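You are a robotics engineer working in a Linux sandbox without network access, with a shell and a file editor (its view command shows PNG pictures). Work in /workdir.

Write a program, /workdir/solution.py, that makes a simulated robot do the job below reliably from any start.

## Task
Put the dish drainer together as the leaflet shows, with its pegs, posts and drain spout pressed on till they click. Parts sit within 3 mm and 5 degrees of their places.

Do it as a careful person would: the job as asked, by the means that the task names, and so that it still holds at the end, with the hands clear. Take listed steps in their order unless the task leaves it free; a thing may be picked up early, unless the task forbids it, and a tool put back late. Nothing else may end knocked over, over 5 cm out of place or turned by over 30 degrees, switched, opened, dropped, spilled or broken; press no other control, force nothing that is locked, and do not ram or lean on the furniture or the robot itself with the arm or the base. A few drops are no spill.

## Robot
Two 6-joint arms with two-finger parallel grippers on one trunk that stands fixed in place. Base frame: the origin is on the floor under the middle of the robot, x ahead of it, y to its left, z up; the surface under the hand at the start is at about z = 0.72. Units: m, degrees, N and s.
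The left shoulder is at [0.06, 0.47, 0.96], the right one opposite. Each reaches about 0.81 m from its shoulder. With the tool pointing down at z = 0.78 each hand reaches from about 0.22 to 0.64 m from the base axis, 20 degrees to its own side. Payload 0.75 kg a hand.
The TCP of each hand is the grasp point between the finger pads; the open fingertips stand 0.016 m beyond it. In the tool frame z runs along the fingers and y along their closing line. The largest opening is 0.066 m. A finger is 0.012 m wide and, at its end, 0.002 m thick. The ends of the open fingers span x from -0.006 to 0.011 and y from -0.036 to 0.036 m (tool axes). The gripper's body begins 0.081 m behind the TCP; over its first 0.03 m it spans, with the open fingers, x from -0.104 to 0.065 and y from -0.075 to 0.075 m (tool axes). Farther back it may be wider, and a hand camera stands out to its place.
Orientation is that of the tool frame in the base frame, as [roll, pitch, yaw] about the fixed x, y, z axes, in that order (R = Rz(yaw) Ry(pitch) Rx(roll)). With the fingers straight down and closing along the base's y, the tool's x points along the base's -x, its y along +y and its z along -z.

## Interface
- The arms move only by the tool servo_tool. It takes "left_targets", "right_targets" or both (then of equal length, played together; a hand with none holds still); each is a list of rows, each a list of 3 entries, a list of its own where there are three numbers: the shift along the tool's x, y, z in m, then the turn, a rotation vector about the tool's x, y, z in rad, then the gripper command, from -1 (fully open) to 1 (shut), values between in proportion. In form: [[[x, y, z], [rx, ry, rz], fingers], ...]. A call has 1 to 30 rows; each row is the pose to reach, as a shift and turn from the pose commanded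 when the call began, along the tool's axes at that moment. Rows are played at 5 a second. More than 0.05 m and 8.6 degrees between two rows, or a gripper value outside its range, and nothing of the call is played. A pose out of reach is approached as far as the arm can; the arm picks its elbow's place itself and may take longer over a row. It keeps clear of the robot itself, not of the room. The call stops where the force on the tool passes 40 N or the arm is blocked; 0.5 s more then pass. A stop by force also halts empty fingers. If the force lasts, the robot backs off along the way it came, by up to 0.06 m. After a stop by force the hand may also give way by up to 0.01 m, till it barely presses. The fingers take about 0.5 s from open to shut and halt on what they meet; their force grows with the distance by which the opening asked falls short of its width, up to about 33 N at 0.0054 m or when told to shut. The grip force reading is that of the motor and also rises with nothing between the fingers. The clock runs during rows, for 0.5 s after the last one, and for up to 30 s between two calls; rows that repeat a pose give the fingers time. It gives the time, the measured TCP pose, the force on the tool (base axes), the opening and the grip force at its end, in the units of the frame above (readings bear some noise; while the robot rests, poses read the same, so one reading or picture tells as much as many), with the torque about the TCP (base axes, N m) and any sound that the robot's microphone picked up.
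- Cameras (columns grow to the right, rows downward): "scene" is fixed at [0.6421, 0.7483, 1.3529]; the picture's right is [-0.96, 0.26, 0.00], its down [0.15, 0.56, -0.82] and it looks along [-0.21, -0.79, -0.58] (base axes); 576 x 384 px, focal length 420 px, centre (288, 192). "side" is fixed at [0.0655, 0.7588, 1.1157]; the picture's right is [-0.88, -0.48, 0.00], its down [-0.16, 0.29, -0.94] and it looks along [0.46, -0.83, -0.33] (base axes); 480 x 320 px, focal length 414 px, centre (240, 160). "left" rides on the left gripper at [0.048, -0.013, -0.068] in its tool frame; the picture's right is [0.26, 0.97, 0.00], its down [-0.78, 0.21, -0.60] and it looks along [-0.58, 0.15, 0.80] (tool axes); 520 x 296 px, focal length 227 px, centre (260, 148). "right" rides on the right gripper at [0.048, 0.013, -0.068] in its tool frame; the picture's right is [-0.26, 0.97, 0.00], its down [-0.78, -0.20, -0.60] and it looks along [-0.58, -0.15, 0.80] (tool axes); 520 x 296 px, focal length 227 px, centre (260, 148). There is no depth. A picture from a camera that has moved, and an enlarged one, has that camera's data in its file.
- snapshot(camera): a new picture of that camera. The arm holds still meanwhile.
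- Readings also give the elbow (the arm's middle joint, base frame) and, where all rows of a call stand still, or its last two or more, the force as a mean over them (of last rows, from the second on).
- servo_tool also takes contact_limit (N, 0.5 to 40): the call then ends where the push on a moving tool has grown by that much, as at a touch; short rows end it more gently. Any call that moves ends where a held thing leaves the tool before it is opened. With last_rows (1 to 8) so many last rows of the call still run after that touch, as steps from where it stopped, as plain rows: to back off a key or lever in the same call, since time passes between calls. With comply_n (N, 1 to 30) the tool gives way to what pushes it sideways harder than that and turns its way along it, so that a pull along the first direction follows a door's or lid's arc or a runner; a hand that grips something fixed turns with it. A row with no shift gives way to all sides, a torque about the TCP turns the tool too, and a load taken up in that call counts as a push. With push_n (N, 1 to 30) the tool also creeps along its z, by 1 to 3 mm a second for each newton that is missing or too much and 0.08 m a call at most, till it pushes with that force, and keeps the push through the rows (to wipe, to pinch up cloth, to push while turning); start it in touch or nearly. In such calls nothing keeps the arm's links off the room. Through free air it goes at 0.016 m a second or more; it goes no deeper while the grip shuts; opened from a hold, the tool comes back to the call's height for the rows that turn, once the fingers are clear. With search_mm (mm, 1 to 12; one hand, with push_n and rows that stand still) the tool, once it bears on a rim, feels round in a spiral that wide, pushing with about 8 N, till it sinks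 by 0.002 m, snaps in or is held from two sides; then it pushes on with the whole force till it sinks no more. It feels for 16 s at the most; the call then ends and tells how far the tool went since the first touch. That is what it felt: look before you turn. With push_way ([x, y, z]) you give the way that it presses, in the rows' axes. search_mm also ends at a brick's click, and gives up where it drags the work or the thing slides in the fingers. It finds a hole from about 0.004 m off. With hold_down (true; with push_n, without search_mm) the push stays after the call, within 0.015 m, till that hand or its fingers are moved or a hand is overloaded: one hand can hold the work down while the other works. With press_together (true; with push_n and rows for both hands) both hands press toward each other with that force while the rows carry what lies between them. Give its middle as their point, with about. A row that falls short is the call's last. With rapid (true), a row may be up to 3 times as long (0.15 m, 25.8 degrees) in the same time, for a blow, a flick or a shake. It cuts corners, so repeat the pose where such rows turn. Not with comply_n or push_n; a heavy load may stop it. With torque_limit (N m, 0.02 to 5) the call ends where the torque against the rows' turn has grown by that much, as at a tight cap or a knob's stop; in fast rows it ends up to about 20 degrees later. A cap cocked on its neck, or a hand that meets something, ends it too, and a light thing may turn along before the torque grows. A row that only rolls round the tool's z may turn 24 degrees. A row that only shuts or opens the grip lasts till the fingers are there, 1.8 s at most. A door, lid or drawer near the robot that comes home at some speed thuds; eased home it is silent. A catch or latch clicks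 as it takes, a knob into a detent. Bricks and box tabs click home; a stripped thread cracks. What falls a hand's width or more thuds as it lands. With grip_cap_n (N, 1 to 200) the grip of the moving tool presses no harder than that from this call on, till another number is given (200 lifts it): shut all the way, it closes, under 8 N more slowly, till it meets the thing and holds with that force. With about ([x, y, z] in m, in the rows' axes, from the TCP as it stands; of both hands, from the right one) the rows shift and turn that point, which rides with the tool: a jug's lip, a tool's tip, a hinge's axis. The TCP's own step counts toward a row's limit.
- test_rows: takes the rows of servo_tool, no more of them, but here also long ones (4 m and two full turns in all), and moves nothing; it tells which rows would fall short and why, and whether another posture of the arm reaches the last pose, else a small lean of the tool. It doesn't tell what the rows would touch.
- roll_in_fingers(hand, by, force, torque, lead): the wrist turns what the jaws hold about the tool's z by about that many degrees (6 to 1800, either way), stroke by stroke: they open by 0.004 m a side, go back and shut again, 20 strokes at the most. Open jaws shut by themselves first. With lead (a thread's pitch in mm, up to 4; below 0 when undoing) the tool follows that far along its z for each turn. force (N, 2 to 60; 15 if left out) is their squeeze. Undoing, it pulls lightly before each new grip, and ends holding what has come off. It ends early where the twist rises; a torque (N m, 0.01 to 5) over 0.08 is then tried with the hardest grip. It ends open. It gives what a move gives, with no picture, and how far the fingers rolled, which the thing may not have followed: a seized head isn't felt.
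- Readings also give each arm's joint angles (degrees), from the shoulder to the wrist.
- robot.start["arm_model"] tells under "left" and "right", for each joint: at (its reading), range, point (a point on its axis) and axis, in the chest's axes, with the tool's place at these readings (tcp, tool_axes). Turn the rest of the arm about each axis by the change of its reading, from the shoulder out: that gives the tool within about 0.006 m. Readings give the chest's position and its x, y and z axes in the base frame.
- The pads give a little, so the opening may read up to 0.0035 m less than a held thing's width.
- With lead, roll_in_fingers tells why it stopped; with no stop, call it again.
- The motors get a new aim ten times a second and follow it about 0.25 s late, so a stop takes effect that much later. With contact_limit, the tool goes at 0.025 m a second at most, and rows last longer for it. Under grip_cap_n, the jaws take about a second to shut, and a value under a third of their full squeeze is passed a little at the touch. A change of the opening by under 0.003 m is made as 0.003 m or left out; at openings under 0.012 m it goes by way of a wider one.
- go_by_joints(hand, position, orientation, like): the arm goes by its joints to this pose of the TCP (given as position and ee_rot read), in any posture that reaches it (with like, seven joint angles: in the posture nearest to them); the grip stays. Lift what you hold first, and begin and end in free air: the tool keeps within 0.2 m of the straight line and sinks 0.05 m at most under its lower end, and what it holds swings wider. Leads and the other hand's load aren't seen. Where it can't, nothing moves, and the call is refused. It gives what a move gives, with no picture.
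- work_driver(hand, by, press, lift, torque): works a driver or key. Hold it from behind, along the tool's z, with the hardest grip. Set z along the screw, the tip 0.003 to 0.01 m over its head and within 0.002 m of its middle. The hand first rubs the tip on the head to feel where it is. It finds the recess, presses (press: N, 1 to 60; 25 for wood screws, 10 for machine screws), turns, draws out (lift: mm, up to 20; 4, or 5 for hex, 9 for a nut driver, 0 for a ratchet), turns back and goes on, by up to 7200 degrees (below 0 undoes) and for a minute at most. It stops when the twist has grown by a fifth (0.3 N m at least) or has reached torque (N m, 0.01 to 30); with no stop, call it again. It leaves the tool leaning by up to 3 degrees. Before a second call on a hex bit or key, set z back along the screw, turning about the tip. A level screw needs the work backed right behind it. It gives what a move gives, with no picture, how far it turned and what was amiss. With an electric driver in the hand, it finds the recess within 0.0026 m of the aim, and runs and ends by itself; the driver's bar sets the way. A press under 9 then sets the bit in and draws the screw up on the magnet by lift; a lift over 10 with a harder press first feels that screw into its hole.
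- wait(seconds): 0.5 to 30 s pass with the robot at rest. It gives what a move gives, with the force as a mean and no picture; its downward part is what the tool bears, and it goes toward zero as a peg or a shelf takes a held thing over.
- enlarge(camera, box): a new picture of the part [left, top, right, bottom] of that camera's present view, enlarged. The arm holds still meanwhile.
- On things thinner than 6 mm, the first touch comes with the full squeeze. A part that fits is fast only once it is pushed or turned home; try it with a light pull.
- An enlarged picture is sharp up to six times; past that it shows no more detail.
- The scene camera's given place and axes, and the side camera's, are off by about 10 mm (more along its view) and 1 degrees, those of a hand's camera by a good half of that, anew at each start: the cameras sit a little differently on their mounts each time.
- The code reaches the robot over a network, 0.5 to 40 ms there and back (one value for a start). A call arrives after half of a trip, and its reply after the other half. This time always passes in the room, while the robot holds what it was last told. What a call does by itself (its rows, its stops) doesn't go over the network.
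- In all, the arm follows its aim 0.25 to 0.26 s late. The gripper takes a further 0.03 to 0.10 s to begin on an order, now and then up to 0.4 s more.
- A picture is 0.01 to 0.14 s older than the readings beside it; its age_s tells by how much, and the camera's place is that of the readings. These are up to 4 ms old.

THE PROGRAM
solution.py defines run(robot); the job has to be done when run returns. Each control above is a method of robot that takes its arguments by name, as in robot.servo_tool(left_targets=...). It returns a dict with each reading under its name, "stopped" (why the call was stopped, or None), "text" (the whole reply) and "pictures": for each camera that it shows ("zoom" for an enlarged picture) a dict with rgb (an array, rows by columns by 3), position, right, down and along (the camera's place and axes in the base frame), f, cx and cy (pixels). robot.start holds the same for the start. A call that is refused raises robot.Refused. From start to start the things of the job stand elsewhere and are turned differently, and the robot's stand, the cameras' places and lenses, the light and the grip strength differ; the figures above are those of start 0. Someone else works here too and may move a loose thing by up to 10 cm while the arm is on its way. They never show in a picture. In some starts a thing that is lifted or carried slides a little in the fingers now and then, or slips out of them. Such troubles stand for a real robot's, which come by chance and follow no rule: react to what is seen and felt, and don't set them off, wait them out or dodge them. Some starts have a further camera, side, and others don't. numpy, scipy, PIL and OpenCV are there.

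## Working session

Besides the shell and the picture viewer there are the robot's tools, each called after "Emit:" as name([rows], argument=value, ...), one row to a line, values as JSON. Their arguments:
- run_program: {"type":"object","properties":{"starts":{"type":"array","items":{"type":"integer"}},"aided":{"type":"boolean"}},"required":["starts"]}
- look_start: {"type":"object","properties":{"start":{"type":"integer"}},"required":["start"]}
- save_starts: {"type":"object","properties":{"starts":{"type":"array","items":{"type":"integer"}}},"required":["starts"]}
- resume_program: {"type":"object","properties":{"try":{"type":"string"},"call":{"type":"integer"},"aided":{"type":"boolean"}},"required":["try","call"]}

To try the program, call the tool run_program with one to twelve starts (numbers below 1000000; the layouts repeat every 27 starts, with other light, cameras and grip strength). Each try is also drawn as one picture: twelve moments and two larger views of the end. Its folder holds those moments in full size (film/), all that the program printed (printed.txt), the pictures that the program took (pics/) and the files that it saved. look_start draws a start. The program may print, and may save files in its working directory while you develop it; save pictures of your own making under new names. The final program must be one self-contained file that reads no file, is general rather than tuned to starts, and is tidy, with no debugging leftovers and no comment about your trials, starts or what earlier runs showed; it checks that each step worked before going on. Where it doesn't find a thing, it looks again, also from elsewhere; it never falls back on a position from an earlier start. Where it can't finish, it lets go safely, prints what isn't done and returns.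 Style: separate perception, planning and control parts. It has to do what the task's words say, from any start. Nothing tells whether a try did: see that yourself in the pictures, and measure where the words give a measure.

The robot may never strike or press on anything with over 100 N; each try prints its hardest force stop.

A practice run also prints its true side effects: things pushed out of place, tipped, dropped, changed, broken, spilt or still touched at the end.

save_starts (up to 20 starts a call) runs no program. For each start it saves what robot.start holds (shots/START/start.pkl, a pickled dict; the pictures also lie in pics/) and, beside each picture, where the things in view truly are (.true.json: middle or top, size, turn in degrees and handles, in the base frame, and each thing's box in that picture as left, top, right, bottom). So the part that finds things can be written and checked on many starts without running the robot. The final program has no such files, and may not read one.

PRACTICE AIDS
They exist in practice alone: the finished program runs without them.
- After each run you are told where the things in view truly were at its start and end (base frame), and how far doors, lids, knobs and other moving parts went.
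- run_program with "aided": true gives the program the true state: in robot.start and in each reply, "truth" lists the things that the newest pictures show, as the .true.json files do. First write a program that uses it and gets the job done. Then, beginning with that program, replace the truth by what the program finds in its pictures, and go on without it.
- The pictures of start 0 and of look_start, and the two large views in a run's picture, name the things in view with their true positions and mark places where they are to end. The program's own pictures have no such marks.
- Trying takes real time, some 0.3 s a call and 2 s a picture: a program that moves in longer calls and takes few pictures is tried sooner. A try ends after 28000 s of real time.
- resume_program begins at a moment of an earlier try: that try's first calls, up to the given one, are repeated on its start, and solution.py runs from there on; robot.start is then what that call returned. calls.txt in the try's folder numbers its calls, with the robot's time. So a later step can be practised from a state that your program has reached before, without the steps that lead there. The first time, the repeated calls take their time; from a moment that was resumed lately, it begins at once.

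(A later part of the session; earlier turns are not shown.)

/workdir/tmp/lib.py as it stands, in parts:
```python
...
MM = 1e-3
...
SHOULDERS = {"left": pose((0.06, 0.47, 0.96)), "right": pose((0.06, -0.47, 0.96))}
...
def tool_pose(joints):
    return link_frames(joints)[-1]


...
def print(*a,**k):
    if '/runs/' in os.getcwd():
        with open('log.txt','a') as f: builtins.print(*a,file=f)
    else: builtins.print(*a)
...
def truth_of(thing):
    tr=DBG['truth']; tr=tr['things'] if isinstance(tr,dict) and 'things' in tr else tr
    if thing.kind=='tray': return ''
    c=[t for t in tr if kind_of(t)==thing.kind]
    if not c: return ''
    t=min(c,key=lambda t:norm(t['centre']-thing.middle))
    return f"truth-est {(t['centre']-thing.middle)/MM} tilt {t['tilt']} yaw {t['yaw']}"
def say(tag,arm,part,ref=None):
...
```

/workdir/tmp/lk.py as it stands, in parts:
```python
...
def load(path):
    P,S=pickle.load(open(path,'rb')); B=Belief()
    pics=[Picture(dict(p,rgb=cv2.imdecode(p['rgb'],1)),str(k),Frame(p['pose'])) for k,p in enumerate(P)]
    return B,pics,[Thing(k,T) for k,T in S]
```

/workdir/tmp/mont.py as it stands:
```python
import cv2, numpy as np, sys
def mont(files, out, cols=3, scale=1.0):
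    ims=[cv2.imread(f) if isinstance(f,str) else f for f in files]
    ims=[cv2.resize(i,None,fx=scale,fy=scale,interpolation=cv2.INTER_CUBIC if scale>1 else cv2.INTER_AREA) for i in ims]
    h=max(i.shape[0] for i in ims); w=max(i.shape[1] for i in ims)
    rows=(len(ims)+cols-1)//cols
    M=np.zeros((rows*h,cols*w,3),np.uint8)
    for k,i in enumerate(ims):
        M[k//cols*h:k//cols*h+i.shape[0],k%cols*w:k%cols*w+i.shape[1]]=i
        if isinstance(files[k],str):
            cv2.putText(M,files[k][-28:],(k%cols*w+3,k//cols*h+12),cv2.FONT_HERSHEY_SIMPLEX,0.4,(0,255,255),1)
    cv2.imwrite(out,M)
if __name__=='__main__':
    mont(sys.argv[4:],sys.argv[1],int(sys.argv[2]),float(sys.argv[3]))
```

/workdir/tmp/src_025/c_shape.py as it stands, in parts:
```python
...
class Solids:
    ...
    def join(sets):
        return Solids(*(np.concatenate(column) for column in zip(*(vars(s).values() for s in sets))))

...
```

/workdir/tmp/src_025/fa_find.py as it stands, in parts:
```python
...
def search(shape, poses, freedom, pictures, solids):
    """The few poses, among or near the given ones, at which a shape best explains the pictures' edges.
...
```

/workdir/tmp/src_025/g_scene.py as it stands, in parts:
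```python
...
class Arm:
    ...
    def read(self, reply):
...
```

```bash
cd /workdir; c() { sed -E 's/ +/ /g; s/truth-est/T/; s/ G [0-9.]+//' | cut -c1-${1:-170}; }; grep -B3 -A1 "meet the robot" runs/025_start55/log.txt | c 330;  grep "===== post" runs/025_start55/log.txt | c 250; echo; grep -A32 "===== cup" runs/025_start59/log.txt | c | head -34; echo;  grep -B14 -A8 "follow rail \[0.12" runs/025_start68/log.txt | c
```

```text
[998s L170] sunk w 6.5 F [-1. -0. 8.] off [ 0.39 -0.39 1.29] [-0.25 0.15 0.13] sup 0.74 T [-5.2 1.08 3.02] tilt 0 yaw 16.0
[1000s L171] press 8.5 0.0 [ 1. -0.7 -1.7] w 6.5 F [2. 3. 2.] off [ 0.18 -0.15 1.25] [ 0.25 -0.14 -0.22] sup 0.66 T [-5.44 1.3 3.07] tilt 0 yaw 15.0
[1001s L172] press 12.0 -0.1 [ 2.6 0.3 -0.8] w 6.5 F [2. 5. 6.] off [0.04 0.08 1.16] [ 0.09 -0.24 0.08] sup 0.67 T [-5.22 1.54 3.16] tilt 0 yaw 16.0
 TEXT ["right hand out of reach, approached as far as the arm can: row 1 (row 1: the arm would meet the robot's body; short by 0.016 m and 1.0 degrees)"]
Letting go of the post in its seat: the right arm fell short
[843s L147] ===== post 6 l tilt 60 roll 0 q [-59, 65, 48, 58, 15, -61] at [-1, 1, 81] -> l tilt 60 roll 0 q [-7, 37, 102, -70, 66, 134]
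[947s L161] ===== post 7 r tilt 70 roll 0 q [56, 55, 78, -69, 82, 131] at [-1, 1, 81] -> r tilt 70 roll -0 q [76, 64, 51, -106, 14, 109]
[1054s L187] ===== post 0 r tilt 10 roll 0 q [31, 39, 79, -8, 67, 137] at [0, 0, 82] -> r tilt 10 roll 0 q [46, 50, 52, -1, 66, -1]
[1121s L202] ===== post 0 r tilt 0 roll 0 q [22, 31, 93, -1, 54, 20] at [0, 0, 82] -> r tilt 0 roll 0 q [61, 35, 81, -1, 63, 59]

[650s L132] ===== cup 5 l tilt 30 roll 0 q [12, 33, 102, -37, 57, 120] at [0, 12, 60] -> l tilt 30 roll 0 q [-45, 65, 36, -25, 61, 50]
[698s L138] aim w 55.0 F [ 12. -11. -3.] off [-1.37 -1.97 16.07] [-0.11 0.07 0.13] sup 0.65 T [-5.01 -6.39 0.01] tilt 1 yaw 90.0
[698s L138] aim w 55.0 F [-2. 2. 0.] off [-1.1 0.36 14.87] [ 0.06 0.21 -0.12] sup 0.65 T [-5.37 -6.61 -0.79] tilt 1 yaw 89.0
[699s L138] aim w 55.0 F [-4. 5. 0.] off [-0.72 0.4 14.89] [ 0.02 0.16 -0.12] sup 0.65 T [-4.71 -6.68 -0.81] tilt 1 yaw 89.0
[700s L138] aim w 55.0 F [1. 0. 1.] off [ 1.09 -0.98 15.61] [-0.32 -0.17 0.08] sup 0.65 T [-5.31 -6.53 -0.54] tilt 1 yaw 90.0
[700s L138] aim w 55.0 F [-7. 7. 1.] off [ 0.1 0.06 15.02] [-0.02 -0.03 -0.04] sup 0.65 T [-4.41 -6.37 -0.94] tilt 1 yaw 89.0
[701s L138] peck w 55.0 F [-0. 1. 2.] off [ 1.07 0.16 11.76] [-0.13 -0.23 0.18] sup 0.65 T [-5.26 -6.55 -0.69] tilt 1 yaw 90.0
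[702s L138] peck w 55.0 F [-12. 12. 3.] off [ 0.92 -0.12 11.75] [-0.1 -0.14 0.06] sup 0.65 T [-5.16 -6.25 -0.67] tilt 1 yaw 89.0
[703s L138] peck w 55.0 F [ 2. -2. 5.] off [ 1.07 -1.44 11.44] [-0.39 -0.24 0.2 ] sup 0.65 T [-5.25 -6.12 -0.36] tilt 1 yaw 90.0
[703s L139] seen w 55.0 F [ 2. -2. 5.] off [ 1.38 -0.85 11.22] [ 0.1 -0.34 0.37] sup 0.64 T [-5.5 -7.32 -0.16] tilt 1 yaw 90.0
[705s L140] aim w 55.0 F [ 10. -10. -4.] off [ 0.68 1.25 14.2 ] [0.13 0.03 0.18] sup 0.65 T [-5. -7.38 -0.14] tilt 1 yaw 89.0
[706s L140] aim w 55.0 F [-10. 9. -1.] off [-1.26 0.55 14.68] [0.01 0.42 0.02] sup 0.65 T [-5.3 -6.75 0.38] tilt 1 yaw 89.0
[706s L140] aim w 55.0 F [-3. 4. -1.] off [-0.8 0.74 14.89] [0.08 0.27 0.01] sup 0.65 T [-4.67 -6.9 0.17] tilt 1 yaw 89.0
[707s L140] aim w 55.0 F [-2. 3. 1.] off [ 1.35 0.26 14.95] [ 0.01 -0.29 0.04] sup 0.65 T [-4.46 -7.47 0.1 ] tilt 1 yaw 89.0
[708s L140] aim w 55.0 F [-12. 14. 1.] off [-0.05 0.69 13.66] [ 0.29 0.06 -0.14] sup 0.65 T [-5.28 -6.72 -0.6 ] tilt 1 yaw 89.0
[709s L140] peck w 55.0 F [ 6. -6. -4.] off [ 0.33 -0.8 12.37] [-0.13 0.05 0.21] sup 0.65 T [-4.67 -6.51 -0.31] tilt 1 yaw 89.0
[709s L140] peck w 55.0 F [ 4. -3. 1.] off [ 0.64 -2.12 11.28] [-0.51 -0.15 0.16] sup 0.65 T [-4.85 -6.43 -0.22] tilt 2 yaw 89.0
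[709s L141] seen w 55.0 F [ 4. -3. 1.] off [ 0.69 -2.17 11.39] [-0.55 -0.1 0.01] sup 0.63 T [-4.89 -6.41 -0.33] tilt 2 yaw 89.0
[712s L142] aim w 55.0 F [ 15. -14. -5.] off [ 0.68 0.91 14.99] [0.06 0.02 0.05] sup 0.65 T [-4.89 -7.04 0.06] tilt 1 yaw 89.0
[712s L142] aim w 55.0 F [ 7. -6. -2.] off [ 2.26 -0.01 16.19] [-0.2 -0.27 0.21] sup 0.65 T [-5.28 -7.3 -0.14] tilt 1 yaw 89.0
[713s L142] aim w 55.0 F [-11. 12. 0.] off [-0.45 -0.05 15.61] [-0.13 0.22 0.04] sup 0.65 T [-4.9 -7.2 -0.56] tilt 1 yaw 89.0
[714s L142] peck w 55.0 F [-5. 5. 2.] off [-0.03 0.37 12.17] [0.05 0.12 0.1 ] sup 0.65 T [-5.25 -6.51 -0.12] tilt 1 yaw 89.0
[714s L142] peck w 55.0 F [-11. 12. 3.] off [ 0.06 0.07 11.49] [0.03 0.1 0.11] sup 0.65 T [-5.33 -6.23 -0.44] tilt 1 yaw 89.0
[715s L142] peck w 55.0 F [-6. 7. 4.] off [ 1. -0.68 11.26] [-0.16 -0.06 0.26] sup 0.65 T [-5.17 -6.61 -0.2 ] tilt 1 yaw 89.0
[715s L143] seen w 55.0 F [-6. 7. 4.] off [ 1.1 -0.78 11.17] [-0.15 -0.15 0.16] sup 0.64 T [-5.17 -6.51 -0.12] tilt 1 yaw 89.0
[718s L144] aim w 55.0 F [ 4. -4. -5.] off [-0.82 1.6 14.33] [0.35 0.19 0.03] sup 0.69 T [-5.45 -6.57 -0.28] tilt 1 yaw 89.0
[718s L144] aim w 55.0 F [ 4. -5. -1.] off [ 0.3 -0.98 15.92] [-0.3 -0.08 0.08] sup 0.69 T [-4.41 -7.41 0.13] tilt 2 yaw 89.0
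[719s L144] aim w 55.0 F [-6. 6. -1.] off [-0.13 0.19 15.55] [ 0.01 -0.01 -0.04] sup 0.69 T [-5.01 -7.38 -0.49] tilt 1 yaw 89.0
[720s L144] peck w 55.0 F [ 5. -6. 2.] off [ 1.86 -0.31 13.76] [-0.22 -0.47 0.23] sup 0.69 T [-4.72 -7.04 0.3 ] tilt 2 yaw 89.0
[720s L145] seen w 55.0 F [ 5. -6. 2.] off [ 2.16 -0.78 13.63] [-0.57 -0.56 0.12] sup 0.63 T [-4.92 -6.73 -0.58] tilt 2 yaw 89.0
[722s L146] aim w 55.0 F [-8. 7. -1.] off [-0.22 -0.58 18.06] [ 0.05 -0.07 -0.13] sup 0.68 T [-4.84 -6.51 -0.01] tilt 1 yaw 89.0
[723s L146] aim w 55.0 F [ 5. -5. 1.] off [ 0.52 -1.29 18.62] [-0.12 -0.23 0.03] sup 0.68 T [-4.47 -6.91 -0.57] tilt 1 yaw 89.0
[723s L146] aim w 55.0 F [-8. 8. 1.] off [-1.07 -0.18 13.96] [0.03 0.07 0.07] sup 0.68 T [-5.08 -6.93 0.1 ] tilt 1 yaw 89.0
--

[1319s L272] seen w 6.7 F [2. 0. 2.] off [ 0.24 -0.47 9.22] [-0.16 0.4 -0.06] sup 0.84 T [-3.86 2.54 2.06] tilt 1 yaw -60.0
[1320s L272] sink 0 w 6.7 F [ 8. 5. -2.] off [ 0.46 -0.3 6.39] [-0.12 0.06 -0.02] sup 0.84 T [-3.76 2.44 1.89] tilt 1 yaw -60.0
[1321s L272] sink 0 w 6.7 F [1. 1. 2.] off [0.64 0.1 3.32] [ 0.02 -0.09 -0.13] sup 0.84 T [-3.69 2.15 1.95] tilt 1 yaw -60.0
[1322s L272] sink 0 w 6.7 F [-1. -1. 4.] off [-0.39 0.05 0.76] [ 0.04 0.19 -0.12] sup 0.84 T [-4.02 2.63 1.51] tilt 1 yaw -60.0
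[1323s L272] sink 2 w 6.7 F [ 2. 1. -0.] off [-0.14 0.18 0.67] [ 0.05 0.14 -0.09] sup 0.84 T [-4.15 2.41 1.6 ] tilt 1 yaw -60.0
[1323s L272] sink 4 w 6.7 F [7. 4. 1.] off [0.25 0.06 0.59] [ 0.05 0.01 -0.13] sup 0.84 T [-3.46 2.37 1.68] tilt 0 yaw -60.0
[1324s L272] sink 6 w 6.7 F [2. 1. 5.] off [0.42 0.08 0.71] [ 0. -0.09 0.27] sup 0.84 T [-3.51 2.28 1.56] tilt 0 yaw -60.0
[1324s L273] sunk w 6.7 F [2. 1. 5.] off [0.43 0.17 0.94] [0.46 0.02 0.36] sup 0.80 T [-3.61 2.24 1.35] tilt 0 yaw -60.0
[1325s L274] press 8.5 -0.0 [ 2.8 -3.3 -2.2] w 6.7 F [8. 4. 1.] off [-0.2 -0. 0.92] [-0.04 0.02 0.31] sup 0.79 T [-3.97 2.36 1.37] tilt 0 yaw -60.0
[1326s L275] press 12.0 -0.1 [ 2.6 -3.2 -2.3] w 6.7 F [2. 2. 6.] off [-0.38 -0.05 0.92] [-0.09 -0.15 0.04] sup 0.80 T [-3.8 2.54 1.38] tilt 0 yaw -60.0
 TEXT ['heard: snap']
[1327s L276] press 15.5 0.1 [ 2.2 -2.5 -1.7] w 6.7 F [-3. -1. 16.] off [ 0.07 0.02 -0.16] [ 0.04 -0.13 0.05] sup 0.79 T [-4.2 2.36 1.46] tilt 0 yaw -60.0
[1332s L277] DONE post [0.2 0.16 0.26] [-0.11 -0.05 -0.11] T [-4.22 2.05 1.04] tilt 0 yaw -60.0
[1332s L279] ===== rail 6 r tilt 40 roll 5 q [27, 37, 119, 89, 35, 32] at [131, -1, 13] -> r tilt 40 roll 5 q [16, 62, 39, 38, 71, 93]
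[1375s L284] follow rail [0.12, 0.1] False
[1375s L284] no rail 0.19 0.29 0.03 25s
Letting go of the rail in its seat: the rail isn't to be made out in the hand
[1384s L284] follow rail [0.35, 0.21] False
Trying again: the rail isn't where it was
[1384s L299] scan [ 0.63 -0.05 0.84] [ 0.11 65. ] {'anyhow': True}
[1410s L300] no rail 0.36(le.70 ri.64 sc.44 si.54 c0.42) 0.36(le.48 ri.30 sc.42 si.55 c0.56) 0.37(le.60 ri.31 sc.25 si.51 c0.57) 20s
[1410s L300] no rail 0.32(le.42 ri.56 sc.41 si.22 c0.58) 0.41(le.41 ri.59 sc.64 si.24 c0.62) 0.33(le.24 ri.69 sc.38 si.32 c0.57) 20s
[1410s L300] scan [ 0.63 -0.05 0.84] [ 0.2 65. ] {'anyhow': True}
```

```bash
cd /workdir && ls runs/025_start68/miss28* ; python3 tmp/mont.py tmp/m.jpg 2 0.75 runs/025_start59/look143.jpg runs/025_start59/look146.jpg runs/025_start68/look284.jpg $(ls runs/025_start68/miss285* | head -1)
```

```text
runs/025_start68/miss285_6_rail.jpg
runs/025_start68/miss285_7_rail.jpg
runs/025_start68/miss285_8_rail.jpg
```

View /workdir/tmp/m.jpg

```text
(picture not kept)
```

```bash
cd /workdir && cat > tmp/pl.py <<'E'
import sys; sys.path.insert(0,'/workdir/tmp')
from lib import *
np.set_printoptions(precision=1,suppress=True,linewidth=200)
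for p in pickle.load(open(f'/workdir/runs/{sys.argv[1]}/plays.pkl','rb')):
    if float(sys.argv[2])<p['t']<float(sys.argv[3]):
        S=SHOULDERS[p['side']]
        print(p['side'][0],p['t'],p['held'],len(p['c']),np.degrees(p['c'][-1]),np.degrees(p['q']),(S@tool_pose(p['q']))[:3,3]/MM,p['F'])
E
python3 tmp/pl.py 025_start68 1360 1390; grep "L28[2-4]\]\|L30[0-9]\]" runs/025_start68/log.txt | cut -c1-150 | head -30;  python3 tmp/mont.py tmp/m.jpg 2 0.6 runs/025_start68/miss285_7* runs/025_start68/miss285_8*
```

```text
r 1370.7 rail 49 [16.  62.3 29.3 36.9 79.  99.7] [15.9 62.8 30.9 36.3 78.7 99.7] [ 626.7 -187.7  865.1] [-12.   -3.5   0.2]
r 1375.2 rail 2 [ 15.6  68.6  18.8  37.5  83.8 103.2] [ 15.9  70.   20.2  36.6  83.5 103. ] [ 627.7 -184.7  846.1] [ 7.9  2.2 -1.7]
r 1380.8 rail 3 [ 15.8  68.4  19.2  37.2  83.8 103.1] [ 15.7  70.5  19.2  37.1  84.  103.3] [ 628.6 -185.6  847.3] [ 3.2 -0.7 -1. ]
r 1382.0 None 3 [ 15.6  68.9  18.2  37.7  84.3 103.3] [ 15.7  71.2  17.5  37.2  84.6 103.8] [ 629.6 -184.5  849.5] [ 7.1  1.6 -1.2]
r 1383.7 None 6 [ 13.3  63.3  22.9  38.1  85.8 101.8] [ 13.7  65.8  23.8  37.6  85.8 101.9] [ 627.4 -206.1  872.7] [-1.3  0.1 -3.8]
[1375s L284] follow rail [0.12, 0.1] False
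[1375s L284] no rail 0.19 0.29 0.03  25s
[1384s L284] follow rail [0.35, 0.21] False
[1410s L300] no rail 0.36(le.70 ri.64 sc.44 si.54 c0.42) 0.36(le.48 ri.30 sc.42 si.55 c0.56) 0.37(le.60 ri.31 sc.25 si.51 c0.57)  20s
[1410s L300] no rail 0.32(le.42 ri.56 sc.41 si.22 c0.58) 0.41(le.41 ri.59 sc.64 si.24 c0.62) 0.33(le.24 ri.69 sc.38 si.32 c0.57)  20s
[1410s L300] scan [ 0.63 -0.05  0.84] [ 0.2 65. ] {'anyhow': True}
[1431s L301] no rail 0.47(le.03 ri.55 sc.39 si.70 c0.85) 0.38(le.00 ri.60 sc.09 si.64 c0.77)  12s
[1431s L301] no rail 0.16 0.19 0.14  18s
[1431s L301] no rail 0.29 0.28 0.27  20s
[1431s L301] scan [ 0.63 -0.05  0.84] [ 0.07 40.  ] {'anyhow': True}
[1449s L302] FOUND rail 0.80(le.80 ri.80 sc.78 si.82 c0.96) 0.59(le.53 ri.57 sc.59 si.65 c0.72) 0.00 [631 -69 831] yaw -91 up 1.00 12s
[1468s L305] sunk G 28.7 w 19.4 F [10.  2.  1.] off [0.14 0.61 1.19] [ 6.73  0.06 -0.  ] sup 0.77 truth-est [-3.6  17.44  0.53] tilt 7 yaw -91.0
[1474s L306] DONE rail [-0.99  1.24  0.32] [0.85 0.02 0.14] truth-est [-4.21 19.25  0.41] tilt 0 yaw -91.0
[1474s L307] ===== rail 9 r tilt 23 roll 21 q [14, 67, 42, 6, 52, 96] at [-64, 3, 13] -> r tilt 22 roll 20 q [45, 30, 92, -14, 40, 143]
```

View /workdir/tmp/m.jpg

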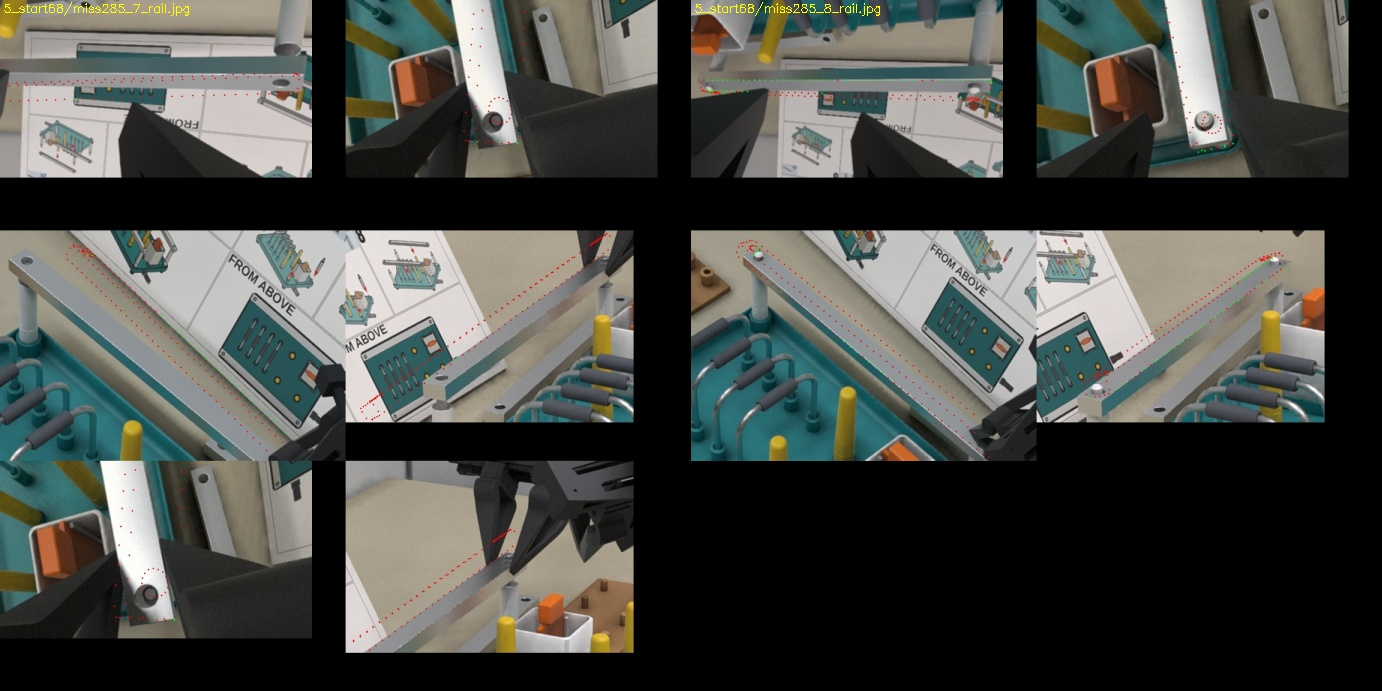

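```bash
cd /workdir && cat src/f_vision.py | sed -n 60,174p; python3 - <<'E'
import pickle,numpy as np
np.set_printoptions(precision=1,suppress=True,linewidth=200)
for n in list(range(278,308))+[315,325]:
    p,s=pickle.load(open(f'/workdir/runs/025_start68/look{n}.pkl','rb'))
    print(n,len(p),[T[:3,3]*1000 for k,T in s if k in('tray','leaflet')],end=' | ' if n%2==0 else '\n')
E
```

```text
class Match:
    """A thing's visible edge points in one picture, each with the steps in colour found across it."""
    MODEL_ERROR = spread(0.08, 0.05)

    def __init__(self, belief, picture, thing, solids, narrowing):
        self.picture, self.thing, self.count = picture, thing, 0
        T, camera, eye = thing.pose, picture.camera.pose, picture.eye
        points = apply(T, thing.shape.contour(apply(inv(T), eye)))
        pixels, depth = picture.project(points)
        across = np.cross(unit(points - eye), thing.shape.tangents @ T[:3, :3].T) @ camera[:3, :3]
        seen = np.nonzero((depth > 0.02) & picture.holds(pixels, 3) & (np.linalg.norm(across, axis=1) > 0.2))[0]
        if len(seen) >= 6:
            seen = seen[solids.cast(eye, points[seen] - eye, 0.3 * MM)[0] > 1]
        if len(seen) < 6:
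            return
        points, pixels, across, scale = points[seen], pixels[seen], unit(across[seen, :2]), picture.f / depth[seen]
        slope = np.c_[across, -np.sum(across * (pixels - picture.centre), 1) / picture.f] @ camera[:3, :3].T
        rows = np.c_[slope, np.cross(points, slope)] * scale[:, None]
        self.effect = belief.effect(thing) - belief.effect(picture.camera)
        doubt = np.sqrt(np.sum(rows @ (self.effect @ belief.cov @ self.effect.T) * rows, 1).clip(0))
        sharp = np.hypot(0.7, 0.15 * MM * scale)
        width = np.maximum(doubt * narrowing, sharp)
        aside = across * np.maximum(2, 0.8 * MM * scale)[:, None]
        sides = np.array([solids.cast(eye, picture.rays(pixels + s * aside))[1] for s in (-1, 1)])
        use = (sides[0] != sides[1]) | ((width < 1.5 * MM * scale) & (sides[0] != BLACK))
        if use.sum() < 6:
            return
        self.count, self.indices, self.pixels = use.sum(), seen[use], pixels[use]
        self.rows, self.doubt, self.sharp = rows[use], doubt[use], sharp[use]
        error = twists(pose(points[use].mean(0))) * self.MODEL_ERROR
        self.error = error @ error.T
        self.find_steps(across[use], sides[:, use], width[use])

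    def find_steps(self, across, sides, width):
        reach = int(np.clip(2.5 * width.max(), 3, 70))
        offsets = np.arange(-reach - GLOSS, reach + GLOSS + 1.0)
        grid = self.pixels[:, None] + offsets[:, None] * across[:, None]
        along = across[:, None, ::-1] * (1, -1)
        profile = sum(self.picture.sample(grid + k * along) for k in (-2.4, -1.2, 0, 1.2, 2.4)) / 5

        def at(values, offset):
            return values[:, GLOSS + offset:][:, :2 * reach + 1]

        change = 2 * np.linalg.norm(np.gradient(profile, axis=1) @ STRESS_HUE, axis=2)
        before, here, after = at(change, -1), at(change, 0), at(change, 1)
        level, paint = profile.max(2), paint_of(profile)
        contrast = here / (at(level, 0) + 25)
        strength = np.clip((contrast - 0.035) / 0.15, 0, 1) * (here > before) * (here >= after)
        strength *= self.picture.holds(at(grid, 0), 1)
        for side, sign in zip(sides[..., None], (-1, 1)):
            likeness = np.maximum(LIKENESS[side, paint], LIKENESS[side, BLACK] * (level < DIM))
            strength *= np.maximum(at(likeness, 2 * sign), 0.7 * at(likeness, GLOSS * sign))
        strength[(DARK[sides[1]] - DARK[sides[0]])[:, None] * (at(level, 2) - at(level, -2)) > 0] *= 0.2
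        blocked = (level < DIM).all(1) & ~DARK[sides].any(0)
        self.worth = np.where(sides[0] != sides[1], 1, 0.3) * ~blocked
        places = offsets[GLOSS:-GLOSS] + np.clip((before - after) / np.minimum(before - 2 * here + after, -1e-6) / 2, -0.5, 0.5)
        best = np.argsort(-strength * (1 + contrast) * np.exp(-(places / width[:, None]) ** 2 / 8), 1)[:, :3]
        self.places, self.strength = np.take_along_axis(places, best, 1), np.take_along_axis(strength, best, 1)

    def evidence(self, step, narrowing):
        """The information matrix and vector, with each point drawn to the steps that lie near it."""
        width = np.maximum(self.doubt * narrowing, self.sharp)
        miss = self.places - (self.rows @ (self.effect @ step))[:, None]
        pull = self.strength * np.exp(-0.5 * (miss / width[:, None]) ** 2)
        self.weights = pull.sum(1) / (pull.sum(1) + 0.15)
        weighted = self.rows.T * self.weights / (2 * width) ** 2
        matrix, vector = weighted @ self.rows, weighted @ ((pull * self.places).sum(1) / (pull.sum(1) + 1e-12))
        limit = self.effect.T @ np.linalg.inv(np.eye(6) + matrix @ self.error)
        return limit @ matrix @ self.effect, limit @ vector


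NARROWINGS = ((1, 0.8, 0.6, 0.5), (0.4, 0.3, 0.22, 0.16), (0.12, 0.08, 0.05, 0.03), (0, 0, 0))
LEAST_SUPPORT = 0.3


def fit(belief, pictures, things, scenery, trust=1.0):
    """Corrects the belief till the things' edges lie on those in the pictures. Gives the final matches.
    With little trust, the belief stays open to better pictures."""
    size = len(belief.cov)
    moved = np.zeros(size)
    for stage in NARROWINGS:
        solids = solids_of(scenery)
        matches = [Match(belief, picture, thing, solids, stage[0]) for picture in pictures for thing in things]
        matches = [match for match in matches if match.count]
        step = np.zeros(size)
        for narrowing in stage:
            matrix, vector = np.zeros((size, size)), np.zeros(size)
            for match in matches:
                more = match.evidence(step, narrowing)
                if narrowing or match.weights.mean() > LEAST_SUPPORT:
                    matrix += more[0]
                    vector += more[1]
            step = np.linalg.solve(np.eye(size) + belief.cov @ matrix, belief.cov @ vector - moved)
        belief.correct(step)
        moved += step
    cov = np.linalg.solve(np.eye(size) + trust * belief.cov @ matrix, belief.cov)
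    belief.cov = (cov + cov.T) / 2
    return matches


def support(matches, things):
    """How far the pictures bear the things out, from 0 to about 0.8; None where they hardly show them."""
    counts = np.array([(0, 0)] + [(match.weights @ match.worth, match.worth.sum()) for match in matches if match.thing in things])
    borne, shown = (counts / (counts[:, 1:] + 25)).sum(0)
    return borne / shown if shown > 0.5 else None


def coverage(matches, thing):
    """Of the edge points that a thing turns to the cameras, the share that some picture bears out."""
    own = [match for match in matches if match.thing is thing]
    borne = {k for match in own for k in match.indices[match.weights > 0.4]}
    turned = np.any([thing.shape.shows(apply(inv(thing.pose), match.picture.eye)) for match in own], 0)
    return len(borne) / max(turned.sum(), 1)
278 3 [array([544.7, -50.6, 719.6]), array([753.2,  19.5, 718.9])] | 279 2 [array([544.6, -50.6, 719.6]), array([753.1,  19.4, 718.9])]
280 4 [array([544.6, -50.6, 719.5]), array([753.1,  19.4, 718.9])] | 281 1 [array([544.6, -50.6, 719.5]), array([753.1,  19.4, 718.9])]
282 4 [array([544.5, -50.6, 719.5]), array([753. ,  19.4, 718.9])] | 283 4 [array([544.7, -50.5, 719.6]), array([753.2,  19.5, 718.9])]
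284 4 [array([544.8, -50.5, 719.5]), array([753.3,  19.5, 718.9])] | 285 4 [array([544.8, -51.2, 719.5]), array([753.4,  18.7, 718.9])]
286 4 [array([544.1, -63.5, 719.4]), array([755.6,   5.8, 718.7])] | 287 3 [array([544.2, -64.6, 719.4]), array([755.8,   4.6, 718.8])]
288 4 [array([544.3, -65.3, 719.5]), array([755.9,   3.9, 718.8])] | 289 4 [array([543.9, -65. , 719.5]), array([755.5,   4.3, 718.8])]
290 4 [array([544. , -65.2, 719.5]), array([755.5,   4.2, 718.9])] | 291 4 [array([543.2, -65.3, 719.6]), array([754.7,   4.2, 718.9])]
292 3 [array([542.9, -65.2, 719.5]), array([754.4,   4.5, 718.8])] | 293 3 [array([542.7, -65.2, 719.5]), array([754.1,   4.5, 718.8])]
294 3 [array([542.4, -65.3, 719.5]), array([753.8,   4.5, 718.8])] | 295 3 [array([542.2, -65.3, 719.5]), array([753.7,   4.5, 718.8])]
296 4 [array([542.3, -65.6, 719.6]), array([753.7,   4.1, 718.9])] | 297 4 [array([542.4, -65.8, 719.6]), array([753.9,   3.9, 718.9])]
298 4 [array([542.6, -66. , 719.6]), array([754. ,   3.7, 718.9])] | 299 2 [array([542.5, -66. , 719.6]), array([754. ,   3.6, 718.9])]
300 4 [array([542.6, -66.1, 719.6]), array([754. ,   3.6, 718.9])] | 301 4 [array([542.5, -66.1, 719.6]), array([754. ,   3.6, 718.9])]
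302 4 [array([542.4, -66.2, 719.6]), array([753.9,   3.4, 718.9])] | 303 4 [array([542.3, -66.3, 719.6]), array([753.7,   3.4, 718.9])]
304 1 [array([542.2, -66.3, 719.6]), array([753.7,   3.3, 718.9])] | 305 4 [array([542.2, -66.3, 719.6]), array([753.7,   3.4, 718.9])]
306 4 [array([542.5, -68.2, 719.5]), array([753.9,   1.1, 718.8])] | 307 4 [array([542.5, -69.1, 719.6]), array([753.8,  -0.1, 718.9])]
315 4 [array([543.4, -73.5, 719.8]), array([754.5,  -5.4, 719.1])]
325 4 [array([542.8, -74.2, 720.2]), array([753.9,  -6.1, 719.4])]
```

```bash
cd /workdir; cat > tmp/pk.py <<'E'
import glob,re,sys
for f in sorted(glob.glob('/workdir/runs/%s*/log.txt'%sys.argv[1])):
    out=[]
    for l in open(f):
        m=re.search(r'===== (\w+)',l)
        if m: out.append([m.group(1)[:2],0])
        if '] seen' in l: out[-1][1]+=1
    print(f.split('/')[-2],*[f'{k}{n}' for k,n in out])
E
python3 tmp/pk.py '02[45]'; for s in 59 62 63; do grep -B1 "\(NOT YET\|DONE\) hoop" runs/025_start$s/log.txt | grep -v "^--" | sed -E 's/ +/ /g; s/truth-est \[[^]]*\]//; s/ G [0-9.]+ w [0-9.]+//; s/\[[0-9]+s L[0-9]+\]//; s/sup [0-9.]+//; s/yaw.*//' | paste - - | cut -c1-200; done
```

```text
024_start27 ho1 ho2 ho1 ho1 pe4 pe2 pe1 cu1 di1 sp2 po1 po3 po6 po1 ra0 ra3 ra1
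024_start35 ho3 ho1 ho2 ho1 pe3 pe1 pe0
024_start36 ho2 ho1 ho1 ho1 pe1 pe2 pe3 cu1 di7 sp1
024_start41 ho1 ho1 ho1 ho1 pe8 pe1 pe3 cu5 di0 di0 di1
025_start55 ho4 ho1 ho1 ho1 pe1 pe1 pe1 cu2 di4 sp1 po1 po1 po1 po1 ra1 ra3
025_start59 ho1 ho1 ho2 ho1 pe1 pe1 pe1 cu15 cu6 di1 sp0 sp15 po4 po1 po1 po1 ra1 ra1
025_start62 ho3 ho1 ho1 ho1 pe4 pe1 pe1 cu1 di1 sp3 po1 po1 po1 po3 ra1 ra1
025_start63 ho1 ho1 ho2 ho1 pe1 pe1 pe5 cu8 di1 sp1 po3 po2 po1 po1 ra1 ra1
025_start68 ho1 ho1 ho3 ho1 pe1 pe2 pe2 cu12 di11 sp1 po1 po4 po1 po1 ra0 ra1
 sunk F [-4. 3. 2.] off [ 0.39 -0.47 -0.12] [-0.37 -0.13 -0.06]   tilt 0 	 NOT YET hoop [-0.12 0.65 -0.05] [3.69 0.01 0.04]  tilt 4 
 sunk F [-2. 1. -0.] off [-0.05 0.59 -0.01] [3.91 0.03 0.01]   tilt 4 	 DONE hoop [ 0.25 0.44 -0.19] [0.06 0.03 0.15]  tilt 0 
 sunk F [-4. 5. 2.] off [-0.32 0.58 -0.09] [-0.08 0.17 -0.02]   tilt 0 	 NOT YET hoop [ 0.03 0.84 -0.02] [ 4.86 -0.11 0.06]  tilt 5 
 sunk F [ 1. -2. -1.] off [0.15 0.92 0.01] [ 5.05 -0.17 0.1 ]   tilt 5 	 NOT YET hoop [0.09 0.87 0. ] [ 4.92 -0.15 0.09]  tilt 5 
 sunk F [-2. 0. 0.] off [0.17 0.94 0.01] [ 4.74 -0.16 0.12]   tilt 5 	 DONE hoop [ 0.32 0.38 -0.04] [ 3.08 -0.17 0.09]  tilt 3 
 sunk F [ 3. -2. 0.] off [0.44 0.39 0. ] [ 2.33 -0.13 0.13]   tilt 2 	 DONE hoop [ 0.39 -0.1 -0.05] [ 1.62 -0.14 -0.06]  tilt 2 
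 sunk F [ 4. -3. 5.] off [-0.36 -0.64 -0.15] [-0.38 0.11 -0.08]   tilt 0 	 NOT YET hoop [-0.38 -0.67 0.03] [-4.23 0.17 0.02]  tilt 4 
 sunk F [-2. -1. -0.] off [-0.11 -0.85 0.03] [-4.49 0.26 0.04]   tilt 5 	 DONE hoop [-0.15 -0.58 -0.13] [-0. 0.16 0.02]  tilt 0 
 sunk F [-6. 4. 2.] off [ 0.4 0.04 -0.11] [-0.01 0.02 0.11]   tilt 0 	 DONE hoop [ 0.28 -0.1 -0.13] [-0.11 0.06 0.12]  tilt 0 
 sunk F [ 4. -3. -0.] off [0.31 1.12 0.07] [ 5.23 -0.22 0.02]   tilt 5 	 DONE hoop [ 0.44 0.72 -0.1 ] [ 0.28 -0.12 0.03]  tilt 0 
 sunk F [ 3. -4. -0.] off [-0. 0.32 0.08] [-0.08 -0.31 0.04]   tilt 0 	 DONE hoop [ 0.06 0.49 -0.24] [ 0. -0.15 0.08]  tilt 0 
 sunk F [-7. 10. 1.] off [0.25 0.19 0.09] [0.36 0.33 0.16]   tilt 0 	 NOT YET hoop [ 0.11 -0.56 -0.02] [-4.62 -0.1 -0.05]  tilt 5 
 sunk F [-1. -2. 1.] off [-0.07 0.98 0.39] [ 5.51 0.02 -0.04]   tilt 5 	 DONE hoop [-0.47 0.26 -0.15] [ 0.14 0. -0.22]  tilt 0 
 sunk F [ 5. -5. 5.] off [-0.04 -0.73 -0.21] [-5.03 -0.2 0.03]   tilt 5 	 NOT YET hoop [-0.01 -1.06 -0.05] [-5.14 -0.09 -0.03]  tilt 5 
 sunk F [ 5. -6. 1.] off [-0.67 1.01 -0.36] [-3.82 0.29 -0.01]   tilt 5 	 NOT YET hoop [-0.1 -0.69 -0.22] [-4.78 0.07 0.07]  tilt 5 
 sunk F [ 2. -2. 0.] off [ 0. -0.73 -0.2 ] [-4.83 -0.1 0.06]   tilt 5 	 DONE hoop [ 0.17 -0.19 -0.14] [-2.71 -0.03 -0.15]  tilt 3 
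 sunk F [-4. 6. 1.] off [ 0.04 -0.36 -0.23] [ 0.01 -0.02 0.11]   tilt 0 	 DONE hoop [ 0.03 -0.44 -0.23] [-0.14 -0.03 0.11]  tilt 0 
 sunk F [1. 0. 2.] off [-0.08 -0.63 0.38] [-0.19 -0.05 -0.24]   tilt 0 	 DONE hoop [-0.16 0.46 -0.16] [-0.03 0.05 -0.1 ]  tilt 0 
 sunk F [ 8. -11. 2.] off [-0.3 -0.05 -0.3 ] [-4.02 0.12 -0.01]   tilt 4 	 DONE hoop [-0.04 -0.37 -0.41] [-0.17 -0.02 -0.04]  tilt 0 
 sunk F [-8. 10. 2.] off [ 0.14 0.39 -0.07] [ 0.22 -0.04 0.07]   tilt 0 	 DONE hoop [ 0.36 -0.08 -0.1 ] [-2.29 -0.06 0.08]  tilt 2 
 sunk F [-6. 6. 3.] off [ 0.55 -0.51 0.03] [-0.32 -0.41 0.15]   tilt 0 	 DONE hoop [-0.28 0.05 -0.17] [ 0. -0.08 -0.06]  tilt 0 
 sunk F [-8. 8. 0.] off [ 0.28 0. -0.07] [0.07 0.27 0.04]   tilt 0 	 DONE hoop [ 0.31 0.01 -0.15] [-0.09 0.11 0.04]  tilt 0 
 sunk F [-1. -0. 5.] off [ 0.39 -0.01 -0.04] [-0.35 -0.05 0. ]   tilt 0 	 NOT YET hoop [0.04 0.37 0.05] [ 3.42 0.13 -0.06]  tilt 3 
 sunk F [ 3. -4. 0.] off [-0.17 0.7 -0.06] [3.67 0.15 0.02]   tilt 4 	 NOT YET hoop [ 0.02 0.84 -0.06] [4.66 0.05 0.05]  tilt 5 
 sunk F [-1. -1. -0.] off [-0.01 0.58 -0.04] [4.39 0.16 0.07]   tilt 5 	 DONE hoop [ 0.23 0.18 -0.15] [-0.06 0.12 0.14]  tilt 0 
 sunk F [ 3. 2. -1.] off [ 0.19 -0.83 -0.05] [-4.93 -0.22 0.07]   tilt 5 	 DONE hoop [ 0.14 -0.01 -0.1 ] [ 0.08 -0.19 -0.35]  tilt 0 
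```

```bash
cd /workdir; cat > tmp/pe.py <<'E'
import glob,re,sys,numpy as np
np.set_printoptions(precision=1,suppress=True,linewidth=200)
def V(s): return np.array(s.split(),float)
for f in sorted(glob.glob('/workdir/runs/%s*/log.txt'%sys.argv[1])):
    blocks=re.split(r'(?=^.*===== )',open(f).read(),flags=re.M)
    for b in blocks:
        if b.count('] seen')<int(sys.argv[2]): continue
        print(f.split('/')[-2],re.sub(r'.*===== (\w+).*->',r'\1',b.split('\n')[0]))
        rows=[(m[0],m[1],V(m[2]),V(m[3]),V(m[4]),m[5],m[6]) for m in re.findall(r'L(\d+)\] (seen|sunk|DONE|aim|peck).*?(?:off|DONE \w+|[a-z]) \[([^\]]*)\] \[([^\]]*)\].*truth-est \[([^\]]*)\] tilt (\d+) yaw (\S+)',b)]
        print('  ',' '.join(f"L{r[0]}{r[2]}t{r[5]}y{float(r[6]):.0f}" for r in rows if r[1]=='seen')[:520])
        print('   bias',np.mean([r[4] for r in rows if r[1] in('aim','peck')],0),[(r[1],r[2],r[4]) for r in rows if r[1] in('sunk','DONE')])
E
python3 tmp/pe.py '02[45]' 7 | sed 's/array//g; s/  */ /g'
```

```text
024_start36 divider l tilt 50 roll 0 q [-47, 68, 33, -40, 49, 64]
 L129[-1. 1.2 68.8]t0y-90 L131[-1.5 1. 68.5]t0y-90 L133[-2. 2.6 69. ]t1y-90 L135[-0.8 1.5 69. ]t0y-90 L137[-2.8 2. 72.6]t1y-90 L139[ 0.1 2.2 72. ]t0y-90 L141[ 0.4 0.3 65.1]t0y-90
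 bias [-3.9 -3.2 1.6] [('sunk', ([-0.5, -1.5, 0.7]), ([-5. , -3.5, 1.7])), ('DONE', ([-2.1, -1.9, 0.9]), ([-5.2, -3.5, 1.4]))]
024_start41 peg r tilt 30 roll -0 q [33, 55, 53, 17, 50, -37]
 L70[ 0.6 0.8 14.2]t1y-105 L72[ 2.2 1.9 20.6]t1y-106 L74[ 2.5 0.9 15.3]t0y-106 L76[ 0.7 0.8 13.9]t1y-106 L78[ 0.8 1.3 14.4]t1y-106 L80[ 1.7 0.8 15. ]t0y-106 L82[ 1.5 0.5 14.5]t1y-107 L84[-0.2 -0.1 11.7]t0y-107
 bias [-7.4 -0. 1.6] [('sunk', ([0.1, 0. , 6.2]), ([-7.7, 0. , 1.3])), ('DONE', ([-0.1, -0.1, 0.4]), ([-7.7, -0.6, 1. ]))]
025_start59 cup l tilt 30 roll 0 q [-45, 65, 36, -25, 61, 50]
 L139[ 1.4 -0.8 11.2]t1y90 L141[ 0.7 -2.2 11.4]t2y89 L143[ 1.1 -0.8 11.2]t1y89 L145[ 2.2 -0.8 13.6]t2y89 L147[ 1.1 -2.4 10.9]t2y89 L149[ 1. -0.8 10.9]t1y89 L151[ 2.8 0.3 16.2]t1y90 L153[ 1.5 -1.3 13.9]t1y89 L155[ 1.1 -3.7 11.3]t2y89 L157[ 1. -1.9 12.1]t1y89 L159[ 1. -2.4 11.1]t2y89 L161[ 2.5 -3.5 18.4]t2y89 L163[ 1. -1.6 11.2]t2y89 L165[ 1.2 -1.2 12.8]t1y89 L167[ 0.9 0.1 11.1]t1y89
 bias [-4.8 -6.5 -0.4] []
025_start59 spout r tilt 10 roll 0 q [41, 38, 97, 10, 40, 117]
 L215[-0.2 -0.8 12.6]t90y180 L217[-0.5 -0.6 12.8]t90y-179 L219[-0.3 -0.8 12.7]t90y-180 L221[-0.9 -0.9 13.1]t90y-180 L223[-0.8 -0.5 12.9]t90y-179 L225[-1. -0.5 12.9]t90y-179 L227[-0.9 -1.5 13.5]t90y-179 L229[-1.3 -0.4 13.1]t90y-179 L231[-0.9 -0.9 13. ]t91y-178 L233[-0.7 -0.6 12.6]t90y-179 L235[-0.6 -0.6 12.7]t91y-178 L237[-0.4 -0.5 12.4]t91y-178 L239[-0.9 -0.5 12.8]t90y-178 L241[-0.8 -0.8 12.9]t91y-178 L243[-0.1 -0.1 8.1]t91y-178
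 bias [-3.2 -6.5 -0.5] [('sunk', ([ 0.3, -0.2, 0.9]), ([-3.2, -6.5, -0.8])), ('DONE', ([ 0.3, -0.1, 0. ]), ([-3.1, -6.1, -0.9])), ('sunk', ([0.3, 1.1, 0.1]), ([-2.5, -6.6, -0.6])), ('DONE', ([ 0.4, 0.7, -0.1]), ([-2.7, -6.2, -0.6]))]
025_start63 cup r tilt 30 roll 0 q [50, 39, 89, -39, 41, -105]
 L133[-0.6 -0.5 12. ]t0y90 L135[-0.8 -1.4 13.6]t1y90 L137[-0.6 -0.8 11.9]t1y90 L139[-2. -2.9 14.3]t1y90 L141[-1. 1.8 12.6]t0y89 L143[-0.7 -0.3 12.3]t1y90 L145[-0.6 -0.7 12.1]t0y90 L147[0.4 0.2 9.2]t0y90
 bias [-3.3 -7.2 0.1] [('sunk', ([-0.2, 0.5, 0. ]), ([-3. , -6.8, 0.8])), ('DONE', ([-0.5, 0.4, -0.2]), ([-3.4, -6.7, -0. ]))]
025_start68 cup r tilt 30 roll 0 q [38, 45, 76, -32, 41, -122]
 L121[ 0.2 -1.9 12.1]t1y90 L123[-0.6 -0.4 11.9]t1y90 L125[-2.1 -1.4 12.7]t1y91 L127[-1.3 0.9 13.1]t1y90 L129[-0.8 -2.8 15.8]t1y90 L131[-1.4 -2.9 16.1]t1y90 L133[-0.7 -0. 11.9]t1y90 L135[-1.3 -2.1 14.7]t1y91 L137[-0.7 -0.4 11.8]t1y90 L139[-1.8 -1.1 12.3]t2y90 L141[-1.5 -0.4 12.9]t1y90 L143[-0.7 0.7 7.6]t1y90
 bias [-5.9 2.7 0.1] [('sunk', ([-0.5, -0.6, 0.3]), ([-6.3, 2.1, 0.7])), ('DONE', ([-0.2, 0.1, -0. ]), ([-6.3, 2.5, -0.1]))]
025_start68 divider r tilt 30 roll -0 q [22, 54, 53, 29, 68, -79]
 L159[ 1.8 0.5 69.1]t0y-90 L161[ 2.7 1.1 68.6]t1y-90 L163[ 1.4 1.3 68.6]t1y-90 L165[ 1.8 1. 68.7]t0y-90 L167[ 1.4 1.2 68.7]t1y-90 L169[ 2.2 1.3 68.8]t1y-90 L171[ 2.5 0.8 69.1]t0y-91 L173[ 1.9 0.7 69.2]t0y-91 L175[ 1.6 1.3 68.9]t1y-90 L177[ 1.8 0.8 69. ]t0y-91 L179[ 0.4 0.8 66.1]t1y-90
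 bias [-4.8 2.4 0.7] [('sunk', ([ 0.2, -0.4, 1. ]), ([-5. , 2.7, 0.5])), ('DONE', ([ 0.2, -0.7, 0.9]), ([-5. , 2.6, 0.6]))]
```

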